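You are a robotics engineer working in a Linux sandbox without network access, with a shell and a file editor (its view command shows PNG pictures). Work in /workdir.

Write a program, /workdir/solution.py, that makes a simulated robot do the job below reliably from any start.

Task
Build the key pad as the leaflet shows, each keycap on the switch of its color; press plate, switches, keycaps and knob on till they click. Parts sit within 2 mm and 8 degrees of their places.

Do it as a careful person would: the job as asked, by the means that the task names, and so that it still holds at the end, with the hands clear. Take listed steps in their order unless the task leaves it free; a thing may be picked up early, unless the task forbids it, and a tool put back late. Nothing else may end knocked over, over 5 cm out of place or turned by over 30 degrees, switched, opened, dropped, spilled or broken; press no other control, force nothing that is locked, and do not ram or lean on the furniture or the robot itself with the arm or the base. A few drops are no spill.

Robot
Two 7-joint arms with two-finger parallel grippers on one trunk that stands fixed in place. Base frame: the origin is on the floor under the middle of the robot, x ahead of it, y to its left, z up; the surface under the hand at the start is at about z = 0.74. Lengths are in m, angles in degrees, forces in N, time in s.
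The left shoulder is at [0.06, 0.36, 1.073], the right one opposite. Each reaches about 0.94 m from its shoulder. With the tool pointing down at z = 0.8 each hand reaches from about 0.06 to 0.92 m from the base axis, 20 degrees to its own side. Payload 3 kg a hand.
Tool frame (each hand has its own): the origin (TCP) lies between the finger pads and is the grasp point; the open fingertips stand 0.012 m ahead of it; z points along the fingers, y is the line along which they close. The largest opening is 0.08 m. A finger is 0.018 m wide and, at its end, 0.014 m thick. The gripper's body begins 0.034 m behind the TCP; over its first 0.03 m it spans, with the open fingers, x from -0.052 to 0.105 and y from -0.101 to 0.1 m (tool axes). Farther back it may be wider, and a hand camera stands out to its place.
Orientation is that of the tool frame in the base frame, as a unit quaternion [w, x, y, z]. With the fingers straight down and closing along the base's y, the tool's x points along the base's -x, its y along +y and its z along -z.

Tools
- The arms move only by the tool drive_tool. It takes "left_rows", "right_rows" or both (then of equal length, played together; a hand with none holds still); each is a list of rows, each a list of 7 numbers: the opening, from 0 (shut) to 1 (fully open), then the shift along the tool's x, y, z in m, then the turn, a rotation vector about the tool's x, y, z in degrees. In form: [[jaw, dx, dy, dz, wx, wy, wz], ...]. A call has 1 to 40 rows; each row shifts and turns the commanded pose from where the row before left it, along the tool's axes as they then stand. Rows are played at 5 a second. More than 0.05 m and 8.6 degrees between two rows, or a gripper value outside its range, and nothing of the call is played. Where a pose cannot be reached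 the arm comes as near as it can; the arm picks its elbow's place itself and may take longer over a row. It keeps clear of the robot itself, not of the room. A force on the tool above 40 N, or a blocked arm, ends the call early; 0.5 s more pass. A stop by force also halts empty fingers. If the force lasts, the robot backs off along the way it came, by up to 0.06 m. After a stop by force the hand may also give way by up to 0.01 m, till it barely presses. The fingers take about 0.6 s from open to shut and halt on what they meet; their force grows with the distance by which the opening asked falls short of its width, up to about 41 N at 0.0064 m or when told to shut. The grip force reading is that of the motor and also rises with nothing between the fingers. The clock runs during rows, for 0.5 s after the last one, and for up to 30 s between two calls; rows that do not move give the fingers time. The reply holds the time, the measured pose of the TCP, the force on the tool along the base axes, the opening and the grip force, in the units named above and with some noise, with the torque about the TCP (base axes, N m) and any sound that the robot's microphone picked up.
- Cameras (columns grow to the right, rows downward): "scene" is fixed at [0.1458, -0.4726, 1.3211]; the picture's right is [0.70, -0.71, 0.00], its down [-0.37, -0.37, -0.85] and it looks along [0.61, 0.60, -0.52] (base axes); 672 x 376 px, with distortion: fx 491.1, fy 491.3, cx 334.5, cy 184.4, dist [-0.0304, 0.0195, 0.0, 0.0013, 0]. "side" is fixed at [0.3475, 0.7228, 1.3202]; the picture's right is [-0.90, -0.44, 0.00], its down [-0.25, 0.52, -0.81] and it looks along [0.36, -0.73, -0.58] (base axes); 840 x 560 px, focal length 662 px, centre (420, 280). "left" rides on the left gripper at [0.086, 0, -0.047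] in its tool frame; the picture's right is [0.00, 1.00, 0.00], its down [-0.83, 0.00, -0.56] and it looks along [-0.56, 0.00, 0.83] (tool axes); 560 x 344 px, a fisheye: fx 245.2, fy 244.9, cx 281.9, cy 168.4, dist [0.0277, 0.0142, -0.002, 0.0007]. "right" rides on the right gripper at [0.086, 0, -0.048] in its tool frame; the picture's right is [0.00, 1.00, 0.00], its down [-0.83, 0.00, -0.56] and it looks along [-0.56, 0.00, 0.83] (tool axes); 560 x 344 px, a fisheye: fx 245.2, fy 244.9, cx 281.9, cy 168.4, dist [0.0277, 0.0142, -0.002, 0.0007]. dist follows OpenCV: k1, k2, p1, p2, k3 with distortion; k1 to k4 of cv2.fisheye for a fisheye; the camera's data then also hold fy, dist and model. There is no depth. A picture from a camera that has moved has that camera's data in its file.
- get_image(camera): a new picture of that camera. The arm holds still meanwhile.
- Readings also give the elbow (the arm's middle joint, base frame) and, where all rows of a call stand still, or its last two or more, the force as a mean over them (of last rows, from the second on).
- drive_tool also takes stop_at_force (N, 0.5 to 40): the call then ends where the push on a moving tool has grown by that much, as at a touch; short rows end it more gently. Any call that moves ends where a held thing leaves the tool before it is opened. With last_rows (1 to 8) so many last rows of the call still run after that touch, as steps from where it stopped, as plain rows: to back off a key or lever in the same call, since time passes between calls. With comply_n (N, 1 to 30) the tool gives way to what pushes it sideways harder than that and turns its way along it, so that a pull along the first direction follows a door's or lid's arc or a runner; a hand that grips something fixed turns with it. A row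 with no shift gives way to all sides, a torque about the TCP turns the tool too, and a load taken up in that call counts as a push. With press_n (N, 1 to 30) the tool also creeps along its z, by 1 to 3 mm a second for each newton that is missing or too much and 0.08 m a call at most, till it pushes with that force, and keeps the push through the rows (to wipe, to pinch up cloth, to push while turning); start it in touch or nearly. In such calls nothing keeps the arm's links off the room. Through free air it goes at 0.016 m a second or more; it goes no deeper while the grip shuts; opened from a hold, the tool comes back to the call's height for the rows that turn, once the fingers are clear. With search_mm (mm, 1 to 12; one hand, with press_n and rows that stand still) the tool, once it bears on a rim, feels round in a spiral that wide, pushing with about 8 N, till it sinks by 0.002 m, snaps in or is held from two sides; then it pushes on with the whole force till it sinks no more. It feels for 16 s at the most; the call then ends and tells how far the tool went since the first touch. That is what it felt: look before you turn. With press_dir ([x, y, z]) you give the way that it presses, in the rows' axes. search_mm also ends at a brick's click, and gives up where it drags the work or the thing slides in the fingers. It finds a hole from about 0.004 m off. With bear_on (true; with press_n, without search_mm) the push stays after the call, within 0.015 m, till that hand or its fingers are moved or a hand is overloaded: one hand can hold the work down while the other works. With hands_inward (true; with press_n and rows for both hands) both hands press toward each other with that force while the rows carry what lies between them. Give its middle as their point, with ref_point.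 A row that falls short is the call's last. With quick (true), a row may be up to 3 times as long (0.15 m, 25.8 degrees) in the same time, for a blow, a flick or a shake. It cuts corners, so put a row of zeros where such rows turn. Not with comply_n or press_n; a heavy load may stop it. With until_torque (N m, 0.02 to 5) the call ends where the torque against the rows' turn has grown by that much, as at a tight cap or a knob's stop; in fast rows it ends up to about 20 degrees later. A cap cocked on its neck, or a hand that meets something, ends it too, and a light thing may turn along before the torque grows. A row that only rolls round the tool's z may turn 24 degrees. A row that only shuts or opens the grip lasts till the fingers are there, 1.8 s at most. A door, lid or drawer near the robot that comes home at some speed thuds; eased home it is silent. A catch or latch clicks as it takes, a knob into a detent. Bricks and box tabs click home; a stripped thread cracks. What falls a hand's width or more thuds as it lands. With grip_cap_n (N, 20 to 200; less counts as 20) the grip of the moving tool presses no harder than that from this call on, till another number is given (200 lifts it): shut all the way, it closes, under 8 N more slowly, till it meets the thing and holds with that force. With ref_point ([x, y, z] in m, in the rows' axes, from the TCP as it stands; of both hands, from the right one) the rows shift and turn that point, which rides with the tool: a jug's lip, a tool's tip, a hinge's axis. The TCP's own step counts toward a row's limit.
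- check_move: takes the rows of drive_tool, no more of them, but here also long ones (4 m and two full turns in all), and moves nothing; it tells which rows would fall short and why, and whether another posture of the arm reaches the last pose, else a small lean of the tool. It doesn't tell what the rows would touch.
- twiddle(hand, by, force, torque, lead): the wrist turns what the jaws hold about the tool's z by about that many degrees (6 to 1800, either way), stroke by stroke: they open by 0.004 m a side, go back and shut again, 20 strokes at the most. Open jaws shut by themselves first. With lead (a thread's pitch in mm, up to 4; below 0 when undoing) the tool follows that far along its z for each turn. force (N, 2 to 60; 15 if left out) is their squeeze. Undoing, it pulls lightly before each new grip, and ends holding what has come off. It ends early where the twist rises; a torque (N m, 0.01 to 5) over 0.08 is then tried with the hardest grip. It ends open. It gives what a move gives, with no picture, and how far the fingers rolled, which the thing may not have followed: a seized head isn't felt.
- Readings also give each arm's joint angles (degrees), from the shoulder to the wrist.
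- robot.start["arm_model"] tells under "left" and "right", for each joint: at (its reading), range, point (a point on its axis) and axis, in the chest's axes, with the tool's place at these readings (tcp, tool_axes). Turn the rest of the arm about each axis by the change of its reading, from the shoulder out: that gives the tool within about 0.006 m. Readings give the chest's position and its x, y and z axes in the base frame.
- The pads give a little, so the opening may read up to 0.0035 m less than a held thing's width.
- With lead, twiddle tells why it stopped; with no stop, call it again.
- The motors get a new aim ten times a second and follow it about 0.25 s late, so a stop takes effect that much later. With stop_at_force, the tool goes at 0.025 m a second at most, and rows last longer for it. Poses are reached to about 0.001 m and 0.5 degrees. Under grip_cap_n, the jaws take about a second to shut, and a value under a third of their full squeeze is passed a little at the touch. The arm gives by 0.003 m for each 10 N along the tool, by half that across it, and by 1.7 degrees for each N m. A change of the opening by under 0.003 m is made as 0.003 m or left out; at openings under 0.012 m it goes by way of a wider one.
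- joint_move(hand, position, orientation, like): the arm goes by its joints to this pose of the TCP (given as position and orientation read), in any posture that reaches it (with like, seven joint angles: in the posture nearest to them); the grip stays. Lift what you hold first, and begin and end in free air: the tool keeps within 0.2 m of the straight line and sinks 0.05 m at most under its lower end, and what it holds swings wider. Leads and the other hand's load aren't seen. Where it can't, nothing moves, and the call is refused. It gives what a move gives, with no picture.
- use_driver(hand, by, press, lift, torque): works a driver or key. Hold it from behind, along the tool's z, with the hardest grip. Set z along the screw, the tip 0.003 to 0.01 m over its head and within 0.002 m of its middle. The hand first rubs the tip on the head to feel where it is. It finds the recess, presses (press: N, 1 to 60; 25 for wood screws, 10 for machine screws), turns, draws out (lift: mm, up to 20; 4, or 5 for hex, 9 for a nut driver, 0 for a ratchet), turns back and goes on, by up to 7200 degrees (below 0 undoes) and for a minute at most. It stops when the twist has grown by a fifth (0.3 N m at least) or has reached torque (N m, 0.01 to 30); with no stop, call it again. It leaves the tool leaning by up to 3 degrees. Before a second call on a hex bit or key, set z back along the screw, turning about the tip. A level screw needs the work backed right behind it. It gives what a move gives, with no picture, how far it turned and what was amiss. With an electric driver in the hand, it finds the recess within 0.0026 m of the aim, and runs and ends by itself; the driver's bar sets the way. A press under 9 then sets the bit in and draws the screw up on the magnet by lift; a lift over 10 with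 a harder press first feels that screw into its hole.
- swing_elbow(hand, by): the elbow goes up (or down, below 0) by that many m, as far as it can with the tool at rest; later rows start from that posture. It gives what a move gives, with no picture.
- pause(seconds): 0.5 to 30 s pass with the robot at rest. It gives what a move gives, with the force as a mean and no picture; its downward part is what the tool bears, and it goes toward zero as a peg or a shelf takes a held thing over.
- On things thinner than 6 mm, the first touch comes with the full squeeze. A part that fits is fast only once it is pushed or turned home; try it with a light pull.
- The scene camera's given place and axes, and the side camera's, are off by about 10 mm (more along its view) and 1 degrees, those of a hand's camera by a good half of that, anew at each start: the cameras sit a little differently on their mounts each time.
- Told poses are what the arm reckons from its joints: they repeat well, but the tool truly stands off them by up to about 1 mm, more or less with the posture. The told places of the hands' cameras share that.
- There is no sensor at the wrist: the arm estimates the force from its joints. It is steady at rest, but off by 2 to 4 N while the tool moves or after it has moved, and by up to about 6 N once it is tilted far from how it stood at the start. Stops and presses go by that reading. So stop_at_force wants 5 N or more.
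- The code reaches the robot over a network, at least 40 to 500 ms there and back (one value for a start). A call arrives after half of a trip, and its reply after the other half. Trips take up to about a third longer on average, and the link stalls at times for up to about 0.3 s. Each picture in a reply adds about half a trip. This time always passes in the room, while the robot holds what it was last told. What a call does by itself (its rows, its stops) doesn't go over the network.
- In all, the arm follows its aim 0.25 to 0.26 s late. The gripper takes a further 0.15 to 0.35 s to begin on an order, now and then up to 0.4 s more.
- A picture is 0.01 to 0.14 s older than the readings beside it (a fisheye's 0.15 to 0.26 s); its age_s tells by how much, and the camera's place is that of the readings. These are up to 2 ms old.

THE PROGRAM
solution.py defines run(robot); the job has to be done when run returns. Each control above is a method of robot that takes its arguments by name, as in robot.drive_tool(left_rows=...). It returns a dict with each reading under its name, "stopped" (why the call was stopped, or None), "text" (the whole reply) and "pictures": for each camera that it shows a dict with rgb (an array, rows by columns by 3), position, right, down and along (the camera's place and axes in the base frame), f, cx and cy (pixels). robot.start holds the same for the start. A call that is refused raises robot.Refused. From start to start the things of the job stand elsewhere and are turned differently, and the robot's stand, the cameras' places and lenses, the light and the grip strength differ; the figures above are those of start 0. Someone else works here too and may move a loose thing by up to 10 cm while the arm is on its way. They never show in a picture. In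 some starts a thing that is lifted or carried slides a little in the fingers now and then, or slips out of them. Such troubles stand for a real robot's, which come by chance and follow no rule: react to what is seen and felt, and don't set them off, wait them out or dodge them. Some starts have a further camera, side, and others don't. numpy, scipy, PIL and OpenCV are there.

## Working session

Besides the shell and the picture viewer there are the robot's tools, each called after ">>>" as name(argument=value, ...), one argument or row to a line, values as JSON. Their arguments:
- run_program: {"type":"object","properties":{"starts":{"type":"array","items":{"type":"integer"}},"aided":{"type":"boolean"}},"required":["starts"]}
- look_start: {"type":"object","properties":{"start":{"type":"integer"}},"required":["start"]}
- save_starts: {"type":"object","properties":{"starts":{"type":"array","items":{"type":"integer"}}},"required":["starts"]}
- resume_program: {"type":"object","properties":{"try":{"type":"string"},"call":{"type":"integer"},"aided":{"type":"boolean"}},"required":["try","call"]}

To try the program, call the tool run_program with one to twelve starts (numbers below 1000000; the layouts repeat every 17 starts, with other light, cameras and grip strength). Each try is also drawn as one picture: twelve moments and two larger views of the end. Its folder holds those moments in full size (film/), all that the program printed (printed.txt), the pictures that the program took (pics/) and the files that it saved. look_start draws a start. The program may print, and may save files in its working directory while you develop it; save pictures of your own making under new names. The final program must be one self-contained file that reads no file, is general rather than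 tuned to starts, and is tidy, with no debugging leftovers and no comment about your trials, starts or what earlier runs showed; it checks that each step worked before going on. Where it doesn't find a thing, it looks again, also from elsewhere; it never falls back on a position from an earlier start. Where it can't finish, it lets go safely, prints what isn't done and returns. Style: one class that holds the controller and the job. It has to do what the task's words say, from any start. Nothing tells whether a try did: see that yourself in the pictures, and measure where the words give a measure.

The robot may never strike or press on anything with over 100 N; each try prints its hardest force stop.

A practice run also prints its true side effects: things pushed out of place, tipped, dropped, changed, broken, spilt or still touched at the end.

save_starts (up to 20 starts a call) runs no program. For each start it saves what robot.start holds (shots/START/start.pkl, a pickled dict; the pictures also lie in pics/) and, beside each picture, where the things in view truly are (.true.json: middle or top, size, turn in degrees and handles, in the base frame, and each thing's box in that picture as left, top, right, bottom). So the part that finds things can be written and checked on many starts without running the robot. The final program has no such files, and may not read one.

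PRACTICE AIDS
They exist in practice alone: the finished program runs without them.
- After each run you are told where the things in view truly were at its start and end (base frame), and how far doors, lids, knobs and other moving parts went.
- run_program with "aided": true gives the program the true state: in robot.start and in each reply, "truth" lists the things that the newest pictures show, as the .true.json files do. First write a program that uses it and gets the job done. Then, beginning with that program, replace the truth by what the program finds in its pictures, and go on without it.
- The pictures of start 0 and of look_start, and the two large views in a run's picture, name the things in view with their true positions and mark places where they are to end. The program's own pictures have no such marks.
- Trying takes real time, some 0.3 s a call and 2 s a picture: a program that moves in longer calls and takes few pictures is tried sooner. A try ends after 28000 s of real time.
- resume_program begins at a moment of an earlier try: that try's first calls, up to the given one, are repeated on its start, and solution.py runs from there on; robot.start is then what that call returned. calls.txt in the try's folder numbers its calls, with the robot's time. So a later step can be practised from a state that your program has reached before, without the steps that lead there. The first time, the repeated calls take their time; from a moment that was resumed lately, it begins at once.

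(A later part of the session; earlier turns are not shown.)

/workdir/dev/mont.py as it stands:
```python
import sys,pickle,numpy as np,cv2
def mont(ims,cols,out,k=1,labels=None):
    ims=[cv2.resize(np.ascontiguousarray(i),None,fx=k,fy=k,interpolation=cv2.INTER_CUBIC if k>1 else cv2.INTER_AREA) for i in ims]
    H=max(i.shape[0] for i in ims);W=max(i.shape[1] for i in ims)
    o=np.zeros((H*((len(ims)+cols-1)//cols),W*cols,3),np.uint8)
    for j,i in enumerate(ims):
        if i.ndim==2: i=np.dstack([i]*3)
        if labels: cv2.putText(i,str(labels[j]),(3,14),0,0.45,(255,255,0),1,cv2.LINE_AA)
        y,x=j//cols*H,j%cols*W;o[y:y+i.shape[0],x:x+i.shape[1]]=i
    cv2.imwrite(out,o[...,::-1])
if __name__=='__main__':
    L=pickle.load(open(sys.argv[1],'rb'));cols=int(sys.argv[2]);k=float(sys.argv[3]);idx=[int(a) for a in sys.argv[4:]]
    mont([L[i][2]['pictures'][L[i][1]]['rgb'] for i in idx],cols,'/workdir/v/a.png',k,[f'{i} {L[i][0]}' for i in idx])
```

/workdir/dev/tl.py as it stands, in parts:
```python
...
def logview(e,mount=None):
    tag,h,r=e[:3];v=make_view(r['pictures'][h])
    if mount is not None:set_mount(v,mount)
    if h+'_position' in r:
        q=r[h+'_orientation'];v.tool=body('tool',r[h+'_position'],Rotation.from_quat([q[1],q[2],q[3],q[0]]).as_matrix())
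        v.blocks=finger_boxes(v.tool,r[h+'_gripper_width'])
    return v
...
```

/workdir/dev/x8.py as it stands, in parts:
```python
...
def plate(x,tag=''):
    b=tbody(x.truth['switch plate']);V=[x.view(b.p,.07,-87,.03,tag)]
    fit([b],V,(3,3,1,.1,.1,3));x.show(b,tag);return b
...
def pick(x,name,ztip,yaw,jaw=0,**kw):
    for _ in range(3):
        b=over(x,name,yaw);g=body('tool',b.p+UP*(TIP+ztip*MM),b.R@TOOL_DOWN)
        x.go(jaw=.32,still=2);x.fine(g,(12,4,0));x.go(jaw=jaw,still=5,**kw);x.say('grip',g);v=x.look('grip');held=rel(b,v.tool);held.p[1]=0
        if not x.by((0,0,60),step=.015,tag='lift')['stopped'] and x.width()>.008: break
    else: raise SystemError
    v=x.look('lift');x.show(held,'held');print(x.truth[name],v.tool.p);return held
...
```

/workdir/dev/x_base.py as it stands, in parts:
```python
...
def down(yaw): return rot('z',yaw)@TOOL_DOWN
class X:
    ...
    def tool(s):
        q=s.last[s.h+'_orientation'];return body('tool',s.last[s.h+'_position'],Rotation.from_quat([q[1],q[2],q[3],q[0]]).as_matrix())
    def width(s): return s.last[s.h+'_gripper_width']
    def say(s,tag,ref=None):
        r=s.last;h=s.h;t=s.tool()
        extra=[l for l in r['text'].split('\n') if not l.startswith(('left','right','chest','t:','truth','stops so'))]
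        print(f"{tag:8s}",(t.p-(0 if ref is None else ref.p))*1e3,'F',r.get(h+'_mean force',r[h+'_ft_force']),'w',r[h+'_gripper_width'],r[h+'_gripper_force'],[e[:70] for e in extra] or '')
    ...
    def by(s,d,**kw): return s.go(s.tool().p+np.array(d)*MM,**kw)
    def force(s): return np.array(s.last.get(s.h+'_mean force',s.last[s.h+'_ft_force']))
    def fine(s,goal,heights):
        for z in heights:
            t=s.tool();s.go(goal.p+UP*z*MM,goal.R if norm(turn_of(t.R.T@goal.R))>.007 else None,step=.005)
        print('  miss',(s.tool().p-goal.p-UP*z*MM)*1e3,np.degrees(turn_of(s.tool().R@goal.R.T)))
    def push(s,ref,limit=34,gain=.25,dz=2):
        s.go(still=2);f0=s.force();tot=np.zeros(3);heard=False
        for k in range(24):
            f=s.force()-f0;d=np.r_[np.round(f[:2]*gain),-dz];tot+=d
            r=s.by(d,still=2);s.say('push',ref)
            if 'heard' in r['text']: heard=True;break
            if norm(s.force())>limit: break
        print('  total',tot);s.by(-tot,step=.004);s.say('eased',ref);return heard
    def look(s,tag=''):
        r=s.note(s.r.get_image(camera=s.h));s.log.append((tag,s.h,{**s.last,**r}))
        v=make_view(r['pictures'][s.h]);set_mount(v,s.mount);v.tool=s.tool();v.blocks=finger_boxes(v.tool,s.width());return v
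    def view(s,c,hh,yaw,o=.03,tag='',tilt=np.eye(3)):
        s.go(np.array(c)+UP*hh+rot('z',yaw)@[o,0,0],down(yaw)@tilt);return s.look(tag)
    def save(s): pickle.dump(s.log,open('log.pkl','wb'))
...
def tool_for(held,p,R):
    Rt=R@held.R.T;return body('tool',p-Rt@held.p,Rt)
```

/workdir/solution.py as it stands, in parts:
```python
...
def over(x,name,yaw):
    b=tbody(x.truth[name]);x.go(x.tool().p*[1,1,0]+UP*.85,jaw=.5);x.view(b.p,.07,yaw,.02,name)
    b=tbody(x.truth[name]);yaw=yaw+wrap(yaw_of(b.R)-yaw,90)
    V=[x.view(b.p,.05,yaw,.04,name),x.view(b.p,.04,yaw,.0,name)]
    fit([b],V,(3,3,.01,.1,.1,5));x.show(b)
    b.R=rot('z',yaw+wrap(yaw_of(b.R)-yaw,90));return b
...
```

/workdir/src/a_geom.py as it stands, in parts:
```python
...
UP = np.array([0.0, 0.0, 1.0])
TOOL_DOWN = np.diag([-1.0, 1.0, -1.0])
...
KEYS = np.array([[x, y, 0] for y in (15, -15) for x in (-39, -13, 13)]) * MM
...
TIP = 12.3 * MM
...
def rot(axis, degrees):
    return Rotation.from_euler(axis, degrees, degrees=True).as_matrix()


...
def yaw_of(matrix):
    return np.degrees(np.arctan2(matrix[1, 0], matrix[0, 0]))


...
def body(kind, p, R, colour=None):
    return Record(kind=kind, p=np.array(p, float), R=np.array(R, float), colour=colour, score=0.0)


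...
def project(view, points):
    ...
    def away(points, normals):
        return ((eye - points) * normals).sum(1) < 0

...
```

```bash
cd /workdir && head -60 runs/011_start3/printed.txt | cut -c1-200; tail -1 runs/011_start3/calls.txt
```

```text
    switch [646.07 -45.29 744.  ] yaw -37.14 tilt 0.00 score 0.72
  miss [ 0.23  0.19 -0.5 ] [-0.05  0.1  -0.04]
grip     [ 0.13  0.19 -0.2 ] F [-0.14, 0.29, 0.43] w 0.0128 40.9 
lift     [646.2 -45.3 822.5] F [0.0, -0.4, -2.3] w 0.0128 40.9 
   held switch [-0.2  0.  18.4] yaw -179.53 tilt 179.89 score 0.72
{'name': 'green switch', 'centre': [0.647, -0.045, 0.811], 'size': [0.016, 0.016, 0.015], 'yaw': -36.0, 'tilt': 1, 'foot_top_z': [0.804, 0.819]} [ 0.65 -0.05  0.82]
    plate [720.07 116.83 765.18] yaw -86.79 tilt 0.11 score 1.00
  miss [ 0.14 -0.35  0.18] [-0.14  0.03  0.28]
(0, 0)   [ 0.14 -0.25  7.18] F [-0.29, -0.03, 0.45] w 0.0125 41.0 
   down  [ 0.04 -0.35  2.08] F [-1.95, 0.08, 0.78] w 0.0125 40.8 
(1, 0)   [ 1.24 -0.35  6.88] F [-0.9, -0.3, -1.6] w 0.0125 41.3 
   down  [ 1.44 -0.45  4.58] F [-1.46, 0.79, 4.84] w 0.0125 41.0 
(-1, 0)  [-0.76 -0.25  6.48] F [0.8, -0.2, -1.5] w 0.0125 40.1 
   down  [-0.26 -0.25  2.28] F [2.55, -1.35, 0.53] w 0.0125 40.8 
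(0, 1)   [0.34 0.45 6.48] F [0.3, -0.5, -0.5] w 0.0125 41.1 
   down  [0.74 0.65 4.78] F [-2.13, -0.03, 4.93] w 0.0125 41.3 
(0, -1)  [-0.16 -1.35  6.48] F [0.3, -1.0, -1.6] w 0.0125 41.1 
   down  [ 0.04 -0.95  3.98] F [-2.32, 1.96, 3.91] w 0.0125 41.1 
(2, 0)   [ 2.04 -0.35  6.38] F [-2.1, -0.9, -1.5] w 0.0125 41.1 
   down  [ 2.14 -0.35  4.68] F [-2.75, -0.31, 4.75] w 0.0125 41.2 
(-2, 0)  [-1.76 -0.05  6.68] F [1.2, -0.1, -2.4] w 0.0125 40.7 
   down  [-1.06 -0.25  1.98] F [3.11, -0.07, -0.22] w 0.0125 41.2 
(0, 2)   [-0.16  1.15  5.88] F [0.2, -0.9, -1.4] w 0.0125 41.6 
   down  [0.44 1.25 4.58] F [-2.54, 0.25, 4.92] w 0.0125 40.8 
(0, -2)  [ 0.14 -2.65  5.78] F [-0.5, 0.4, -1.1] w 0.0125 40.8 
   down  [ 0.54 -2.45  4.68] F [-2.44, 1.6, 4.4] w 0.0125 40.9 
(1, 1)   [0.94 0.05 5.88] F [0.3, -0.3, -0.9] w 0.0125 40.2 
   down  [1.54 0.05 4.78] F [-2.52, 0.25, 4.42] w 0.0125 41.2 
(-1, -1) [-0.86 -0.75  6.38] F [0.5, 0.0, -1.3] w 0.0125 40.5 
   down  [-0.56 -1.85  4.58] F [-2.59, -0.39, 5.07] w 0.0125 40.8 
    plate [719.21 117.25 765.36] yaw -86.05 tilt 0.13 score 0.98
  miss [0.21 0.07 0.29] [-0.3   0.02  0.03]
down     [ 0.31 -0.53  1.09] F [-0.07, -1.0, -0.6] w 0.0125 41.3 
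push     [ 0.11 -0.43 -0.01] F [-0.31, -0.65, 1.42] w 0.0125 41.2 
push     [ 0.11 -0.43 -0.01] F [-1.52, 0.07, 5.65] w 0.0125 40.8 
push     [ 0.11 -0.43 -0.11] F [-3.42, 0.66, 9.42] w 0.0125 40.5 
push     [ 0.11 -0.43 -0.11] F [-2.08, 0.72, 12.28] w 0.0125 41.0 
push     [ 0.21 -0.43 -0.11] F [-4.03, 1.42, 15.95] w 0.0125 41.0 
push     [ 0.21 -0.43 -0.11] F [-2.55, -0.17, 18.63] w 0.0125 41.6 
push     [ 0.21 -0.43 -0.11] F [-1.3, -0.12, 21.58] w 0.0125 41.4 
push     [ 0.21 -0.43 -0.11] F [-3.3, 0.55, 25.39] w 0.0125 40.5 
push     [ 0.21 -0.43 -0.21] F [-2.09, 0.6, 28.21] w 0.0125 40.9 
push     [ 0.21 -0.43 -0.21] F [-4.03, 1.3, 31.86] w 0.0125 40.9 
push     [ 0.21 -0.43 -0.21] F [-2.9, -0.12, 34.48] w 0.0125 40.9 
  total [ -5.   2. -22.]
eased    [ 0.11 -0.43 -0.01] F [1.7, -3.0, -1.6] w 0.0125 41.1 
open     [ 0.71 -0.23  0.59] F [0.03, -1.07, -1.22] w 0.0176 0.1 
{'name': 'green switch', 'centre': [0.731, 0.158, 0.768], 'size': [0.016, 0.016, 0.015], 'yaw': 4.0, 'tilt': 0, 'foot_top_z': [0.76, 0.775]}
    switch [ 615.48 -125.74  744.  ] yaw -88.85 tilt 0.00 score 0.71
  miss [ 9.62  6.14 53.  ] [ 0.    0.   -0.83]
grip     [ 9.52  6.14 51.9 ] F [-0.53, 0.18, -0.07] w 0.0 31.2 
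lift     [ 625.1 -119.5  814.5] F [-0.3, 0.3, 0.2] w 0.0 32.0 
    switch [ 615.46 -125.68  744.  ] yaw -89.30 tilt 0.00 score 0.59
  miss [ 9.54  6.08 51.9 ] [ 0.    0.   -0.38]
grip     [ 9.54  6.08 51.9 ] F [-0.61, 0.25, -0.03] w 0.0 31.5 
lift     [ 625.1 -119.5  814.5] F [-0.6, 0.2, -0.1] w 0.0 31.9 
    switch [ 615.52 -125.55  744.  ] yaw -89.81 tilt 0.00 score 0.55
  miss [ 9.48  5.95 51.9 ] [0.   0.   0.14]
grip     [ 9.48  5.95 51.9 ] F [-0.57, 0.27, -0.05] w 0.0 32.7 
lift     [ 625.1 -119.5  814.5] F [-0.6, 0.3, -0.2] w 0.0 32.0 
254 303.9 s drive_tool
```

```bash
cd /workdir
tail -1 runs/009_start3/calls.txt
cat > dev/x9.py <<'E'
def run(robot):
    x=X(robot,'left',[-4.899e-3,-1.869e-3,5.58e-3,*np.radians([-0.304,0.303,-0.637])])
    try: go(x)
    finally: x.save()
def go(x):
    x.by((0,0,50),jaw=1);x.look()
    for name in ('yellow switch','green switch'):
        c=np.array(x.truth[name]['centre'])
        for yaw in (-180,-135,-90,-45,0,45):
            x.view(c,.04,yaw,.03,name)
        x.go(c+UP*.1,down(-67))
E
cat src/a_geom.py dev/x_base.py dev/x9.py > solution.py; python3 -c "
import json;d=json.load(open('shots/3/pics/000_scene.true.json'));print(json.dumps(d)[:1500])"
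```

```text
375 503.8 s get_image
{"time_s": 0.0, "things": [{"name": "pad base", "centre": [0.72, 0.118, 0.754], "size": [0.146, 0.074, 0.029], "yaw": -87.0, "tilt": 0, "foot_top_z": [0.74, 0.769], "box": [333, 265, 428, 309]}, {"name": "pad circuit board", "centre": [0.746, 0.308, 0.768], "size": [0.132, 0.058, 0.023], "yaw": -92.0, "tilt": 0, "foot_top_z": [0.756, 0.779], "box": [454, 276, 545, 305]}, {"name": "switch plate", "centre": [0.651, 0.312, 0.757], "size": [0.132, 0.058, 0.003], "yaw": -92.0, "tilt": 0, "foot_top_z": [0.756, 0.759], "box": [443, 237, 526, 262]}, {"name": "red switch", "centre": [0.607, -0.064, 0.752], "size": [0.016, 0.016, 0.015], "yaw": 87.0, "tilt": 0, "foot_top_z": [0.744, 0.759], "box": [268, 237, 278, 246]}, {"name": "yellow switch", "centre": [0.615, -0.125, 0.752], "size": [0.016, 0.016, 0.015], "yaw": -90.0, "tilt": 0, "foot_top_z": [0.744, 0.759], "box": [234, 241, 243, 250]}, {"name": "blue switch", "centre": [0.658, -0.161, 0.752], "size": [0.016, 0.016, 0.015], "yaw": -8.0, "tilt": 0, "foot_top_z": [0.744, 0.759], "box": [209, 258, 221, 269]}, {"name": "green switch", "centre": [0.646, -0.045, 0.752], "size": [0.016, 0.016, 0.015], "yaw": -38.0, "tilt": 0, "foot_top_z": [0.744, 0.759], "box": [276, 251, 288, 263]}, {"name": "orange switch", "centre": [0.684, 0.009, 0.748], "size": [0.016, 0.016, 0.015], "yaw": 90.0, "tilt": 0, "foot_top_z": [0.74, 0.755], "box": [309, 269, 318, 278]}, {"name": "purple switch", "centre": [0.615, -0.081, 0.752], "size": [0.016, 0.016, 
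```

>>> resume_program(
  try="009_start3",
  call=375,
  aided=true,
)

```text
start 3: the program ran to its end; ended at 545 s after 28 calls; force stops 4, the hardest at 567 N; side effects: none; picture: runs/012_start3/film.png
truly, at the start (base frame, m): pad base middle [0.72, 0.118, 0.754], turned -87.0 degrees; pad circuit board middle [0.746, 0.308, 0.768], turned -92.0 degrees; switch plate middle [0.651, 0.312, 0.757], turned -92.0 degrees; red switch middle [0.607, -0.064, 0.752], turned 87.0 degrees; yellow switch middle [0.615, -0.125, 0.752], turned -90.0 degrees; blue switch middle [0.658, -0.161, 0.752], turned -8.0 degrees; green switch middle [0.646, -0.045, 0.752], turned -38.0 degrees; orange switch middle [0.684, 0.009, 0.748], turned 90.0 degrees; purple switch middle [0.615, -0.081, 0.752], turned -90.0 degrees; red keycap middle [0.608, -0.156, 0.749], turned -7.0 degrees; yellow keycap middle [0.685, -0.082, 0.749], turned 14.0 degrees; blue keycap middle [0.739, -0.026, 0.749], turned 11.0 degrees; green keycap middle [0.722, -0.096, 0.749], turned 85.0 degrees; orange keycap middle [0.677, -0.126, 0.749], turned -29.0 degrees; purple keycap middle [0.68, -0.045, 0.749], turned -165.0 degrees; volume knob middle [0.733, -0.162, 0.752], turned 115.0 degrees
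truly, at the end (base frame, m): pad base middle [0.718, 0.113, 0.754], turned -87.0 degrees; pad circuit board middle [0.718, 0.113, 0.77], turned -87.0 degrees; switch plate middle [0.718, 0.113, 0.763], turned -87.0 degrees; red switch middle [0.607, -0.064, 0.752], turned 87.0 degrees; yellow switch middle [0.704, 0.198, 0.747], turned -3.0 degrees; blue switch middle [0.658, -0.161, 0.752], turned -8.0 degrees; green switch middle [0.79, 0.206, 0.747], turned -5.0 degrees; orange switch middle [0.684, 0.009, 0.748], turned 90.0 degrees; purple switch middle [0.615, -0.081, 0.752], turned -90.0 degrees; red keycap middle [0.608, -0.156, 0.749], turned -7.0 degrees; yellow keycap middle [0.685, -0.081, 0.749], turned 14.0 degrees; blue keycap middle [0.738, -0.025, 0.749], turned 11.0 degrees; green keycap middle [0.722, -0.095, 0.749], turned 85.0 degrees; orange keycap middle [0.677, -0.125, 0.749], turned -29.0 degrees; purple keycap middle [0.679, -0.041, 0.749], turned -164.0 degrees; volume knob middle [0.733, -0.161, 0.752], turned 115.0 degrees
```

```bash
cd /workdir && python3 - <<'E'
import sys;sys.path.insert(0,'dev')
from tl import *
L=pickle.load(open('/workdir/runs/012_start3/log.pkl','rb'))
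M=np.array([-4.899e-3,-1.869e-3,5.58e-3,*np.radians([-0.304,0.303,-0.637])])
ims=[]
for e in L[1:]:
    v=logview(e,M);c=[t for t in e[2]['truth'] if t['name']==e[0]][0]['centre'];u=project(v,np.array(c)).astype(int)
    ims.append((255*v.rgb[max(0,u[1]-38):u[1]+38,u[0]-38:u[0]+38]**.6).astype(np.uint8))
mont(ims,6,'v/a.png',4)
E
ls v | head -50
```

```text
a.png
b.png
h0.png
h1.png
h2.png
l0.png
l5.png
m0.png
m1.png
m2.png
```

View /workdir/v/a.png

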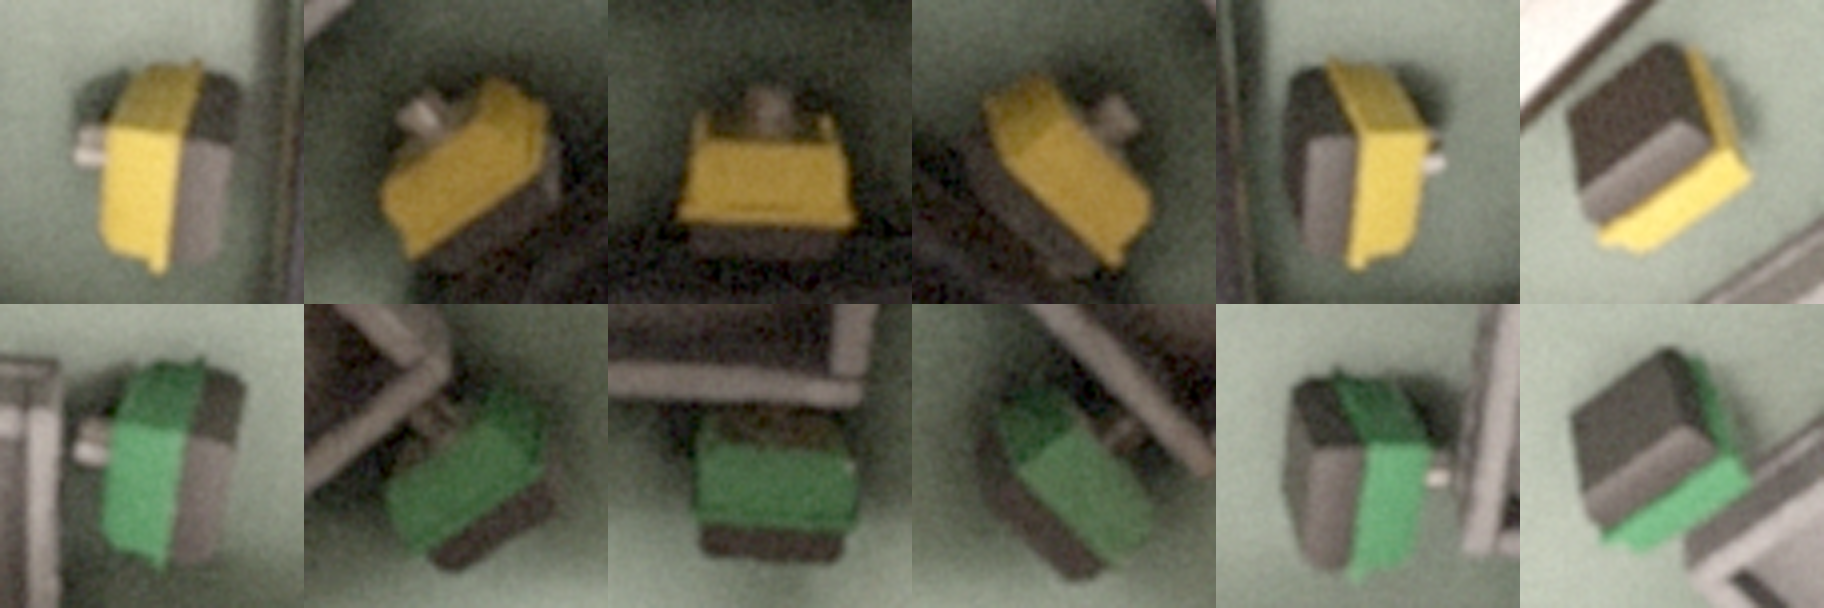

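```bash
cd /workdir && python3 - <<'E'
s=open('/workdir/dev/x8.py').read()
a=s.index("def go(x):")
open('/workdir/dev/x8h.py','w').write(s[:a]+'''def insert(x,held,slot,z,hover,depth):
    p=plate(x);goal=tool_for(held,p.p*[1,1,0]+p.R@slot+UP*z,rot('z',yaw_of(p.R)))
    x.go(goal.p+UP*.03,goal.R);x.fine(goal,(hover+7,hover+3,hover));return goal
def release(x,goal,name):
    x.look('pushed');x.go(jaw=(x.width()+.005)/.08,still=3);x.say('open',goal);x.look('open');x.by((0,0,30),step=.01);x.look('after');print(x.truth[name])
''')
E
cat > dev/x10.py <<'E'
def go(x):
    y=X(x.r,'right');y.by((-100,-250,0));x.look()
    for name,slot in (('green switch',3),('yellow switch',1),('orange switch',4)):
        held=pick(x,name,6.3,-90 if slot!=4 else -180);goal=insert(x,held,KEYS[slot],.760,7,0)
        for d in ((0,0),(-1,0),(1,0),(0,-1),(0,1)):
            x.by((*d,0));x.by((0,0,-5),step=.002,still=2);x.say('   down',goal)
            if x.tool().p[2]-goal.p[2]<.0035: break
            x.by((0,0,5));x.by((-d[0],-d[1],0))
        else: return
        x.push(goal);release(x,goal,name)
    plate(x,'end')
E
cat src/a_geom.py dev/x_base.py dev/x8h.py dev/x10.py > solution.py
```

```text
(no output)
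```

>>> resume_program(
  try="008_start3",
  call=120,
  aided=true,
)

```text
start 3: the program ran to its end; ended at 309 s after 126 calls; force stops 0; side effects: pad right tray is still touched; pad switch orange is still touched; picture: runs/013_start3/film.png
truly, at the start (base frame, m): pad base middle [0.72, 0.118, 0.754], turned -87.0 degrees; pad circuit board middle [0.746, 0.308, 0.768], turned -92.0 degrees; switch plate middle [0.651, 0.312, 0.757], turned -92.0 degrees; red switch middle [0.607, -0.064, 0.752], turned 87.0 degrees; yellow switch middle [0.615, -0.125, 0.752], turned -90.0 degrees; blue switch middle [0.658, -0.161, 0.752], turned -8.0 degrees; green switch middle [0.646, -0.045, 0.752], turned -38.0 degrees; orange switch middle [0.684, 0.009, 0.748], turned 90.0 degrees; purple switch middle [0.615, -0.081, 0.752], turned -90.0 degrees; red keycap middle [0.608, -0.156, 0.749], turned -7.0 degrees; yellow keycap middle [0.685, -0.082, 0.749], turned 14.0 degrees; blue keycap middle [0.739, -0.026, 0.749], turned 11.0 degrees; green keycap middle [0.722, -0.096, 0.749], turned 85.0 degrees; orange keycap middle [0.677, -0.126, 0.749], turned -29.0 degrees; purple keycap middle [0.68, -0.045, 0.749], turned -165.0 degrees; volume knob middle [0.733, -0.162, 0.752], turned 115.0 degrees
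truly, at the end (base frame, m): pad base middle [0.721, 0.117, 0.754], turned -87.0 degrees; pad circuit board middle [0.721, 0.117, 0.77], turned -87.0 degrees; switch plate middle [0.721, 0.117, 0.763], turned -87.0 degrees; red switch middle [0.776, 0.067, 0.794], turned -179.0 degrees; yellow switch middle [0.735, 0.131, 0.768], turned -88.0 degrees; blue switch middle [0.868, 0.119, 0.79], turned 83.0 degrees; green switch middle [0.704, 0.155, 0.768], turned 3.0 degrees; orange switch middle [0.704, 0.132, 0.783], turned 93.0 degrees; purple switch middle [0.791, 0.075, 0.793], turned 3.0 degrees; red keycap middle [0.866, 0.07, 0.793], turned 85.0 degrees; yellow keycap middle [0.788, 0.143, 0.784], turned 106.0 degrees; blue keycap middle [0.731, 0.194, 0.777], turned 103.0 degrees; green keycap middle [0.801, 0.179, 0.78], turned 176.0 degrees; orange keycap middle [0.833, 0.136, 0.785], turned 63.0 degrees; purple keycap middle [0.752, 0.136, 0.784], turned -72.0 degrees; volume knob middle [0.87, 0.189, 0.784], turned -154.0 degrees
-0.9, -3.8] w 0.0125 41.3 
open     [0.39 0.37 0.18] F [-0.15, -0.08, 0.21] w 0.0176 0.0 
{'name': 'green switch', 'centre': [0.703, 0.156, 0.768], 'size': [0.016, 0.016, 0.015], 'yaw': 3.0, 'tilt': 0, 'foot_top_z': [0.76, 0.775]}
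    switch [ 615.91 -125.2   744.  ] yaw -88.83 tilt 0.01 score 0.55
  miss [-0.51 -0.1   0.3 ] [ 0.    0.   -0.28]
grip     [-0.71 -0.2   0.1 ] F [0.6, -0.27, -1.18] w 0.0125 41.1 
lift     [ 615.1 -125.2  822.3] F [-0.7, -0.1, -1.7] w 0.0125 41.0 
   held switch [ 0.35  0.   18.7 ] yaw 179.72 tilt 179.51 score 0.55
{'name': 'yellow switch', 'centre': [0.615, -0.125, 0.811], 'size': [0.016, 0.016, 0.015], 'yaw': -89.0, 'tilt': 1, 'foot_top_z': [0.804, 0.819]} [ 0.62 -0.13  0.82]
    plate [720.55 116.88 765.48] yaw -86.88 tilt 0.09 score 0.93
  miss [ 0.07  0.31 -0.58] [-0.16  0.   -0.25]
   down  [0.07 0.31 3.42] F [-1.44, 1.01, 3.15] w 0.0125 40.9 
push     [-0.13  0.51  2.92] F [-3.78, 1.56, 6.61] w 0.0125 40.8 
push     [-0.73  0.71 -0.18] F [-1.29, 1.68, 3.79] w 0.0125 41.4 ['heard: snap']
  total [-1.  0. -4.]
eased    [-0.63  0.71 -0.18] F [-2.3, 2.3, -0.5] w 0.0125 40.8 
open     [ 0.37 -0.39  1.82] F [-0.69, 1.32, -2.02] w 0.0176 0.1 
{'name': 'yellow switch', 'centre': [0.734, 0.131, 0.768], 'size': [0.016, 0.016, 0.015], 'yaw': -87.0, 'tilt': 0, 'foot_top_z': [0.76, 0.775]}
    switch [684.07   8.86 740.  ] yaw 89.01 tilt 0.01 score 0.62
  miss [ 0.13 -0.16  2.9 ] [ 0.11 -0.   -0.05]
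grip     [ 0.93 -0.56  2.8 ] F [-0.85, -0.14, 4.73] w 0.0125 41.9 
lift     [684.1   9.3 818.3] F [0.4, -0.7, -2.1] w 0.0026 41.1 
    switch [673.66   6.28 738.  ] yaw 1.51 tilt 0.00 score 0.47
  miss [-0.06  0.02 -0.1 ] [-0.22 -0.35  0.09]
grip     [-0.16 -0.08 -0.  ] F [0.24, 0.61, -1.01] w 0.0178 41.0 
lift     [673.7   6.3 815.7] F [0.8, 0.1, -5.0] w 0.0178 40.9 
   held switch [ 0.05  0.   18.6 ] yaw 179.52 tilt 179.59 score 0.47
{'name': 'orange switch', 'centre': [0.677, 0.008, 0.807], 'size': [0.016, 0.016, 0.015], 'yaw': -16.0, 'tilt': 102, 'foot_top_z': [0.797, 0.816]} [0.67 0.01 0.82]
    plate [719.93 116.7  764.62] yaw -87.01 tilt 0.09 score 0.65
  miss [ 0.4  -0.53  6.82] [-0.41 -1.    0.08]
   down  [ 0.4  -0.43 13.32] F [-14.15, 3.63, 32.91] w 0.0178 41.0 
   down  [ 0.7  -0.33 13.22] F [-11.66, 3.38, 31.95] w 0.0178 41.0 
   down  [ 1.   -0.33 13.32] F [-14.9, 3.61, 32.55] w 0.0178 41.0 
   down  [ 1.4  -0.53 13.12] F [-12.43, 5.28, 31.5] w 0.0178 40.8 
   down  [ 1.6  -0.43 13.12] F [-11.63, 1.59, 30.47] w 0.0178 40.7
```

```bash
cd /workdir && head -70 runs/013_start3/printed.txt | cut -c1-160; tail -1 runs/013_start3/calls.txt
```

```text
    switch [646.43 -45.18 744.  ] yaw -38.16 tilt 0.00 score 0.59
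  miss [0.07 0.18 0.3 ] [0.   0.   0.26]
grip     [0.07 0.18 0.3 ] F [-0.45, 0.33, 0.22] w 0.0125 41.2 
lift     [646.1 -45.2 823.5] F [0.6, -0.1, -1.8] w 0.0125 40.7 
   held switch [-0.18  0.   18.9 ] yaw -179.74 tilt 180.00 score 0.59
{'name': 'green switch', 'centre': [0.646, -0.045, 0.812], 'size': [0.016, 0.016, 0.015], 'yaw': -38.0, 'tilt': 0, 'foot_top_z': [0.804, 0.819]} [ 0.65 -0.05  0
    plate [719.88 116.85 764.81] yaw -86.80 tilt 0.12 score 1.00
  miss [ 0.49  0.57 -0.12] [-0.16 -0.   -0.14]
   down  [0.39 0.57 1.58] F [-0.63, 0.18, 0.59] w 0.0125 40.6 
push     [0.39 0.57 1.38] F [-1.24, 0.29, 2.38] w 0.0125 41.3 
push     [0.39 0.47 1.28] F [-2.78, 0.94, 6.52] w 0.0125 40.9 
push     [0.39 0.37 1.28] F [-1.85, 1.0, 9.34] w 0.0125 40.9 
push     [0.39 0.37 1.18] F [-3.77, 1.9, 13.44] w 0.0125 40.9 
push     [0.39 0.37 1.18] F [-2.27, 0.38, 15.91] w 0.0125 41.1 
push     [0.39 0.37 1.08] F [-4.12, 1.04, 19.98] w 0.0125 40.8 
push     [0.29 0.27 0.08] F [-2.0, 0.75, 21.63] w 0.0125 41.6 ['heard: snap']
  total [ -3.   1. -14.]
eased    [0.09 0.27 0.28] F [0.7, -0.9, -3.8] w 0.0125 41.3 
open     [0.39 0.37 0.18] F [-0.15, -0.08, 0.21] w 0.0176 0.0 
{'name': 'green switch', 'centre': [0.703, 0.156, 0.768], 'size': [0.016, 0.016, 0.015], 'yaw': 3.0, 'tilt': 0, 'foot_top_z': [0.76, 0.775]}
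    switch [ 615.91 -125.2   744.  ] yaw -88.83 tilt 0.01 score 0.55
  miss [-0.51 -0.1   0.3 ] [ 0.    0.   -0.28]
grip     [-0.71 -0.2   0.1 ] F [0.6, -0.27, -1.18] w 0.0125 41.1 
lift     [ 615.1 -125.2  822.3] F [-0.7, -0.1, -1.7] w 0.0125 41.0 
   held switch [ 0.35  0.   18.7 ] yaw 179.72 tilt 179.51 score 0.55
{'name': 'yellow switch', 'centre': [0.615, -0.125, 0.811], 'size': [0.016, 0.016, 0.015], 'yaw': -89.0, 'tilt': 1, 'foot_top_z': [0.804, 0.819]} [ 0.62 -0.13  
    plate [720.55 116.88 765.48] yaw -86.88 tilt 0.09 score 0.93
  miss [ 0.07  0.31 -0.58] [-0.16  0.   -0.25]
   down  [0.07 0.31 3.42] F [-1.44, 1.01, 3.15] w 0.0125 40.9 
push     [-0.13  0.51  2.92] F [-3.78, 1.56, 6.61] w 0.0125 40.8 
push     [-0.73  0.71 -0.18] F [-1.29, 1.68, 3.79] w 0.0125 41.4 ['heard: snap']
  total [-1.  0. -4.]
eased    [-0.63  0.71 -0.18] F [-2.3, 2.3, -0.5] w 0.0125 40.8 
open     [ 0.37 -0.39  1.82] F [-0.69, 1.32, -2.02] w 0.0176 0.1 
{'name': 'yellow switch', 'centre': [0.734, 0.131, 0.768], 'size': [0.016, 0.016, 0.015], 'yaw': -87.0, 'tilt': 0, 'foot_top_z': [0.76, 0.775]}
    switch [684.07   8.86 740.  ] yaw 89.01 tilt 0.01 score 0.62
  miss [ 0.13 -0.16  2.9 ] [ 0.11 -0.   -0.05]
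grip     [ 0.93 -0.56  2.8 ] F [-0.85, -0.14, 4.73] w 0.0125 41.9 
lift     [684.1   9.3 818.3] F [0.4, -0.7, -2.1] w 0.0026 41.1 
    switch [673.66   6.28 738.  ] yaw 1.51 tilt 0.00 score 0.47
  miss [-0.06  0.02 -0.1 ] [-0.22 -0.35  0.09]
grip     [-0.16 -0.08 -0.  ] F [0.24, 0.61, -1.01] w 0.0178 41.0 
lift     [673.7   6.3 815.7] F [0.8, 0.1, -5.0] w 0.0178 40.9 
   held switch [ 0.05  0.   18.6 ] yaw 179.52 tilt 179.59 score 0.47
{'name': 'orange switch', 'centre': [0.677, 0.008, 0.807], 'size': [0.016, 0.016, 0.015], 'yaw': -16.0, 'tilt': 102, 'foot_top_z': [0.797, 0.816]} [0.67 0.01 0.
    plate [719.93 116.7  764.62] yaw -87.01 tilt 0.09 score 0.65
  miss [ 0.4  -0.53  6.82] [-0.41 -1.    0.08]
   down  [ 0.4  -0.43 13.32] F [-14.15, 3.63, 32.91] w 0.0178 41.0 
   down  [ 0.7  -0.33 13.22] F [-11.66, 3.38, 31.95] w 0.0178 41.0 
   down  [ 1.   -0.33 13.32] F [-14.9, 3.61, 32.55] w 0.0178 41.0 
   down  [ 1.4  -0.53 13.12] F [-12.43, 5.28, 31.5] w 0.0178 40.8 
   down  [ 1.6  -0.43 13.12] F [-11.63, 1.59, 30.47] w 0.0178 40.7 
246 309.2 s drive_tool
```

```bash
cd /workdir
python3 - <<'E'
import sys;sys.path.insert(0,'dev')
from tl import *
L=pickle.load(open('/workdir/runs/013_start3/log.pkl','rb'))
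print([(i,e[0]) for i,e in enumerate(L)])
idx=[19,20,21,22,23,25,26,27,28]
mont([L[i][2]['pictures']['left']['rgb'] for i in idx],3,'v/a.png',1.1,[f'{i} {L[i][0]}' for i in idx])
E
grep -n "" runs/013_start3/calls.txt | sed -n '195,215p' | tr '\n' ';'
```

```text
[(0, ''), (1, 'green switch'), (2, 'green switch'), (3, 'green switch'), (4, 'grip'), (5, 'lift'), (6, ''), (7, 'pushed'), (8, 'open'), (9, 'after'), (10, 'yellow switch'), (11, 'yellow switch'), (12, 'yellow switch'), (13, 'grip'), (14, 'lift'), (15, ''), (16, 'pushed'), (17, 'open'), (18, 'after'), (19, 'orange switch'), (20, 'orange switch'), (21, 'orange switch'), (22, 'grip'), (23, 'orange switch'), (24, 'orange switch'), (25, 'orange switch'), (26, 'grip'), (27, 'lift'), (28, '')]
195:195 241.9 s drive_tool;196:196 242.2 s get_image;197:197 243.6 s drive_tool;198:198 243.8 s get_image;199:199 245.6 s drive_tool;200:200 246.9 s drive_tool;201:201 248.2 s drive_tool;202:202 249.3 s drive_tool;203:203 252.0 s drive_tool;204:204 252.2 s get_image;205:205 254.0 s drive_tool;206:206 255.4 s drive_tool;207:207 256.5 s drive_tool;208:208 256.7 s get_image;209:209 258.3 s drive_tool;210:210 258.6 s get_image;211:211 260.0 s drive_tool;212:212 260.2 s get_image;213:213 261.8 s drive_tool;214:214 263.1 s drive_tool;215:215 264.4 s drive_tool;
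```

View /workdir/v/a.png

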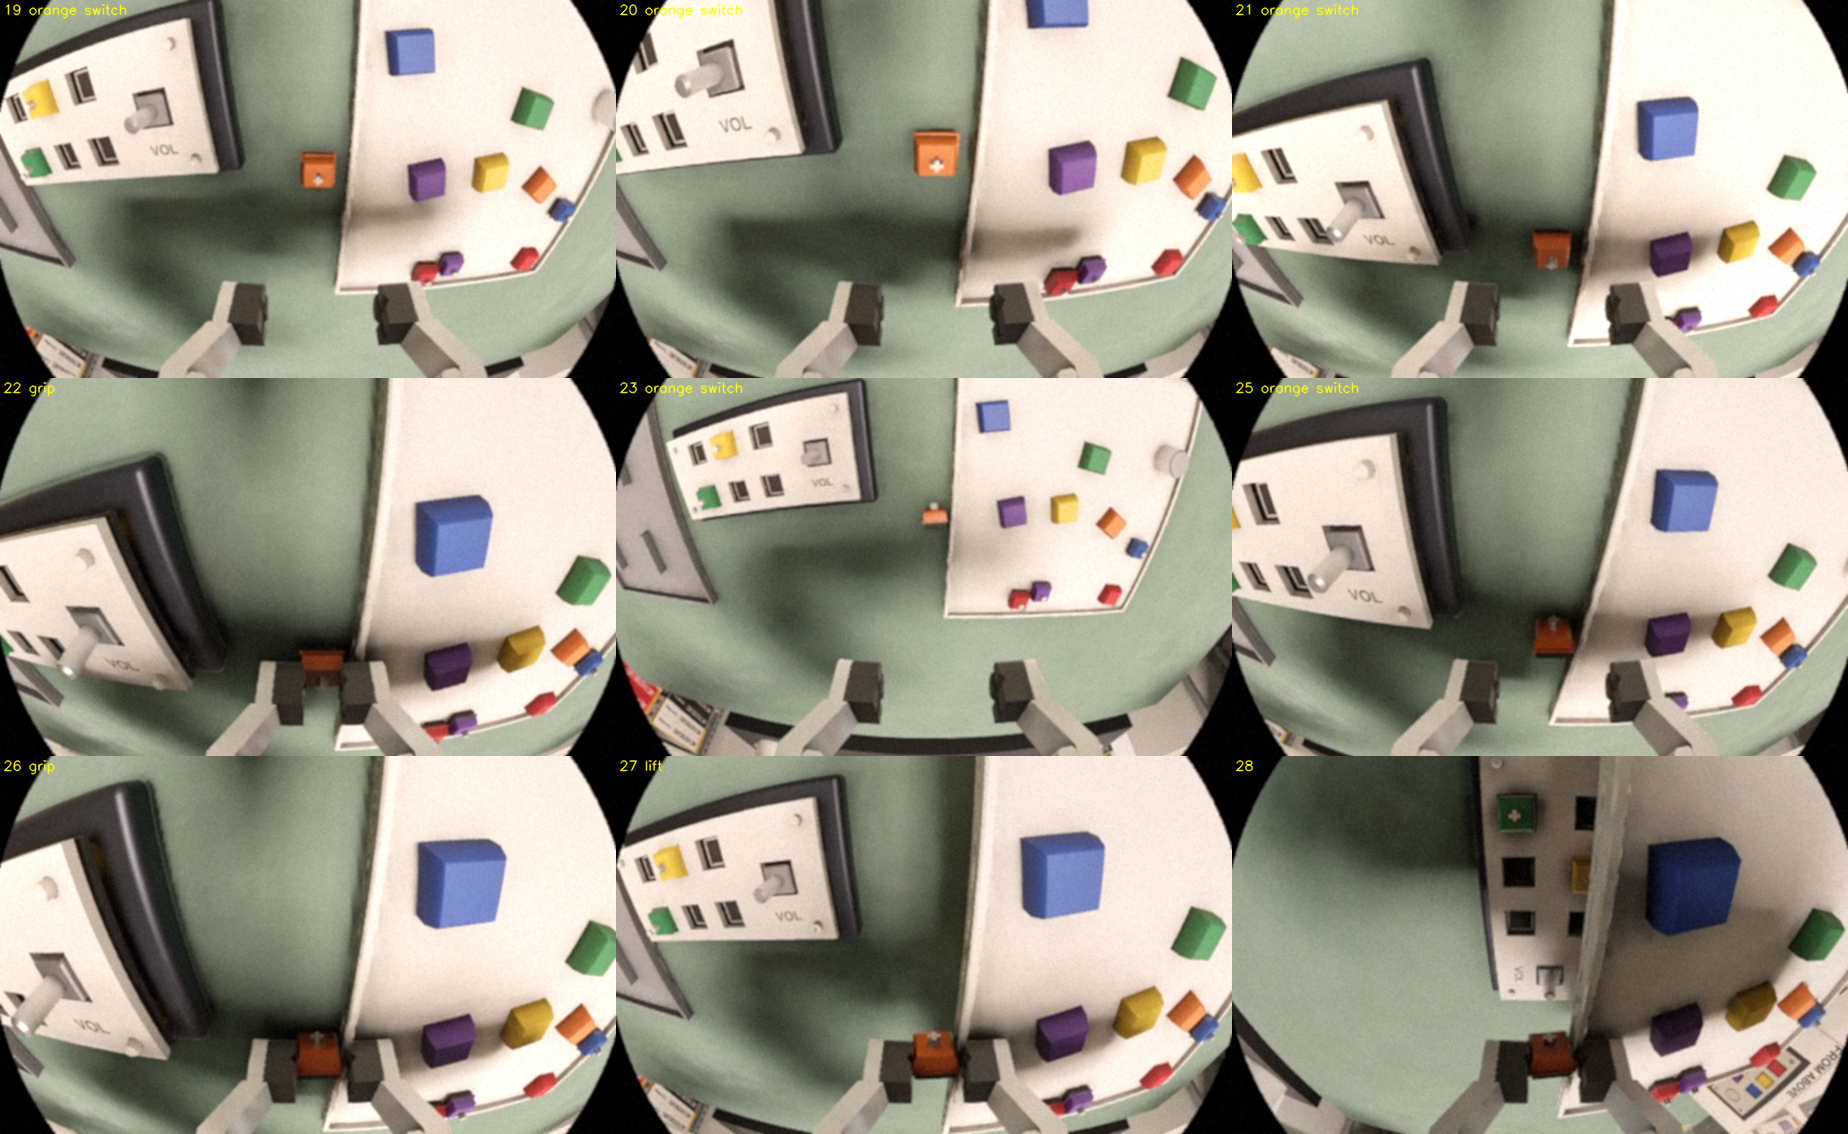

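```bash
cd /workdir && cat > dev/x11.py <<'E'
def go(x):
    x.look()
    for name,slot in (('orange switch',4),):
        held=pick(x,name,6.0,-90);goal=insert(x,held,KEYS[slot],.760,7,0)
        for d in ((0,0),(-1,0),(1,0),(0,-1),(0,1)):
            x.by((*d,0));x.by((0,0,-5),step=.002,still=2);x.say('   down',goal)
            if x.tool().p[2]-goal.p[2]<.0035: break
            x.by((0,0,5));x.by((-d[0],-d[1],0))
        else: return
        x.push(goal);release(x,goal,name)
    name='yellow keycap'
    b=over(x,name,-90);g=body('tool',b.p+UP*TIP,b.R@TOOL_DOWN)
    for z,jaw,kw in ((4,0,{}),(5,0,{}),(6,16.5,{}),(6,15.5,{}),(7,15,{}),(6,0,dict(grip_cap_n=20)),(7,0,dict(grip_cap_n=20)),(8,0,dict(grip_cap_n=20))):
        x.go(jaw=.32,still=4);x.fine(g,(14,z+3,z));x.go(jaw=jaw/80,still=8,**kw);x.say(f'z{z} j{jaw} {kw}',g)
        x.go(still=10);x.say('   later',g)
        x.by((0,0,3));x.look();print('   ',x.truth[name]['foot_top_z'],x.truth[name]['tilt'],x.width());x.by((0,0,-3))
    x.go(jaw=.32,still=4,grip_cap_n=200);x.by((0,0,30));x.look()
E
cat src/a_geom.py dev/x_base.py dev/x8h.py dev/x11.py > solution.py
```

```text
(no output)
```

>>> resume_program(
  try="013_start3",
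  call=191,
  aided=true,
)

```text
start 3: the program ran to its end; ended at 410 s after 122 calls; force stops 0; side effects: none; picture: runs/014_start3/film.png
truly, at the start (base frame, m): pad base middle [0.72, 0.118, 0.754], turned -87.0 degrees; pad circuit board middle [0.746, 0.308, 0.768], turned -92.0 degrees; switch plate middle [0.651, 0.312, 0.757], turned -92.0 degrees; red switch middle [0.607, -0.064, 0.752], turned 87.0 degrees; yellow switch middle [0.615, -0.125, 0.752], turned -90.0 degrees; blue switch middle [0.658, -0.161, 0.752], turned -8.0 degrees; green switch middle [0.646, -0.045, 0.752], turned -38.0 degrees; orange switch middle [0.684, 0.009, 0.748], turned 90.0 degrees; purple switch middle [0.615, -0.081, 0.752], turned -90.0 degrees; red keycap middle [0.608, -0.156, 0.749], turned -7.0 degrees; yellow keycap middle [0.685, -0.082, 0.749], turned 14.0 degrees; blue keycap middle [0.739, -0.026, 0.749], turned 11.0 degrees; green keycap middle [0.722, -0.096, 0.749], turned 85.0 degrees; orange keycap middle [0.677, -0.126, 0.749], turned -29.0 degrees; purple keycap middle [0.68, -0.045, 0.749], turned -165.0 degrees; volume knob middle [0.733, -0.162, 0.752], turned 115.0 degrees
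truly, at the end (base frame, m): pad base middle [0.721, 0.117, 0.754], turned -87.0 degrees; pad circuit board middle [0.721, 0.117, 0.77], turned -87.0 degrees; switch plate middle [0.721, 0.117, 0.763], turned -87.0 degrees; red switch middle [0.608, -0.064, 0.752], turned 87.0 degrees; yellow switch middle [0.736, 0.131, 0.768], turned -88.0 degrees; blue switch middle [0.658, -0.161, 0.752], turned -8.0 degrees; green switch middle [0.705, 0.156, 0.768], turned 3.0 degrees; orange switch middle [0.706, 0.13, 0.768], turned 93.0 degrees; purple switch middle [0.615, -0.081, 0.752], turned -90.0 degrees; red keycap middle [0.608, -0.156, 0.749], turned -7.0 degrees; yellow keycap middle [0.684, -0.082, 0.749], turned 13.0 degrees; blue keycap middle [0.739, -0.026, 0.749], turned 11.0 degrees; green keycap middle [0.722, -0.096, 0.749], turned 85.0 degrees; orange keycap middle [0.677, -0.126, 0.749], turned -29.0 degrees; purple keycap middle [0.68, -0.045, 0.749], turned -165.0 degrees; volume knob middle [0.733, -0.162, 0.752], turned 115.0 degrees
ush     [0.05 0.01 0.82] F [-5.43, 1.71, 11.65] w 0.0125 40.9 
push     [0.05 0.01 0.72] F [-4.18, 1.82, 14.59] w 0.0125 40.9 
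push     [0.05 0.01 0.72] F [-2.23, 0.05, 17.11] w 0.0125 40.7 
push     [0.05 0.01 0.72] F [-4.13, 0.8, 21.06] w 0.0125 40.9 
push     [0.05 0.01 0.62] F [-2.92, 0.91, 24.02] w 0.0125 40.6 
push     [0.05 0.01 0.52] F [-4.71, 1.7, 27.88] w 0.0125 40.9 
push     [ 0.05  0.21 -0.18] F [-3.05, 1.87, 29.62] w 0.0125 41.4 ['heard: snap']
  total [ -4.   1. -18.]
eased    [-0.05  0.11 -0.08] F [0.3, -1.1, -3.3] w 0.0128 40.8 
open     [-0.05  0.01 -0.18] F [-1.49, -0.36, -0.24] w 0.0176 0.1 
{'name': 'orange switch', 'centre': [0.706, 0.13, 0.768], 'size': [0.016, 0.016, 0.015], 'yaw': 93.0, 'tilt': 0, 'foot_top_z': [0.76, 0.775]}
    keycap [686.28 -82.56 744.  ] yaw 12.78 tilt 0.00 score 0.59
  miss [-0.28  0.66 -0.2 ] [ 0.25 -0.05 -0.03]
z4 j0 {} [-0.28  0.66  4.1 ] F [-0.92, -0.4, 0.76] w 0.0165 41.1 
   later [-0.38  0.66  4.1 ] F [-0.86, -0.35, 1.05] w 0.0165 41.1 
    [0.747, 0.757] 0 0.0165
  miss [-0.18 -0.24  0.7 ] [ 0.25 -0.05 -0.03]
z5 j0 {} [ 0.12 -1.14  9.7 ] F [-0.32, -0.11, 3.55] w 0.0 28.3 
   later [ 0.12 -1.14  9.7 ] F [-0.5, 0.0, 4.17] w 0.0 27.9 
    [0.744, 0.754] 0 0.0
  miss [-0.18  0.46 -0.2 ] [0.16 0.02 0.04]
z6 j16.5 {} [-0.18  0.66  6.2 ] F [-0.63, 1.32, -0.03] w 0.0167 3.4 
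   later [-0.18  0.66  6.2 ] F [-0.55, 1.24, 0.04] w 0.0167 3.2 
    [0.744, 0.754] 0 0.0161
  miss [-0.18  0.06  0.4 ] [ 0.25 -0.05  0.04]
z6 j15.5 {} [ 0.22 -0.74  9.9 ] F [-1.15, -0.01, 3.57] w 0.0152 0.1 
   later [ 0.22 -0.84  9.8 ] F [-1.95, 0.35, 4.99] w 0.0152 0.0 
    [0.744, 0.754] 0 0.0154
  miss [-0.08 -0.04  0.5 ] [ 0.18 -0.14  0.04]
z7 j15 {} [-0.48 -0.84  9.7 ] F [-1.01, 0.84, 3.32] w 0.0145 0.1 
   later [-0.38 -0.84  9.7 ] F [-1.24, 0.64, 3.86] w 0.0147 0.1 
    [0.744, 0.754] 0 0.0147
  miss [-0.18 -0.14 -1.  ] [0.05 0.25 0.13]
z6 j0 {'grip_cap_n': 20} [-0.08 -0.34  7.1 ] F [-1.07, 1.08, 0.33] w 0.0158 19.9 
   later [ 0.02 -0.34  7.1 ] F [-1.1, 0.97, 0.67] w 0.0158 19.5 
    [0.744, 0.754] 0 0.0
  miss [ 0.22 -0.24  0.1 ] [0.   0.   0.13]
z7 j0 {'grip_cap_n': 20} [ 0.22 -0.34  7.4 ] F [-0.19, 0.5, -0.64] w 0.0154 16.6 
   later [ 0.22 -0.34  7.4 ] F [-0.2, 0.49, -0.67] w 0.0154 20.1 
    [0.747, 0.756] 0 0.0154
  miss [-0.18  0.16 -0.5 ] [-0.07 -0.09  0.13]
z8 j0 {'grip_cap_n': 20} [-0.08 -0.14 10.  ] F [-0.24, 0.42, 2.27] w 0.0 7.8 
   later [-0.08 -0.14 10.  ] F [-0.32, 0.35, 2.67] w 0.0 7.2 
    [0.744, 0.754] 0 0.0
```

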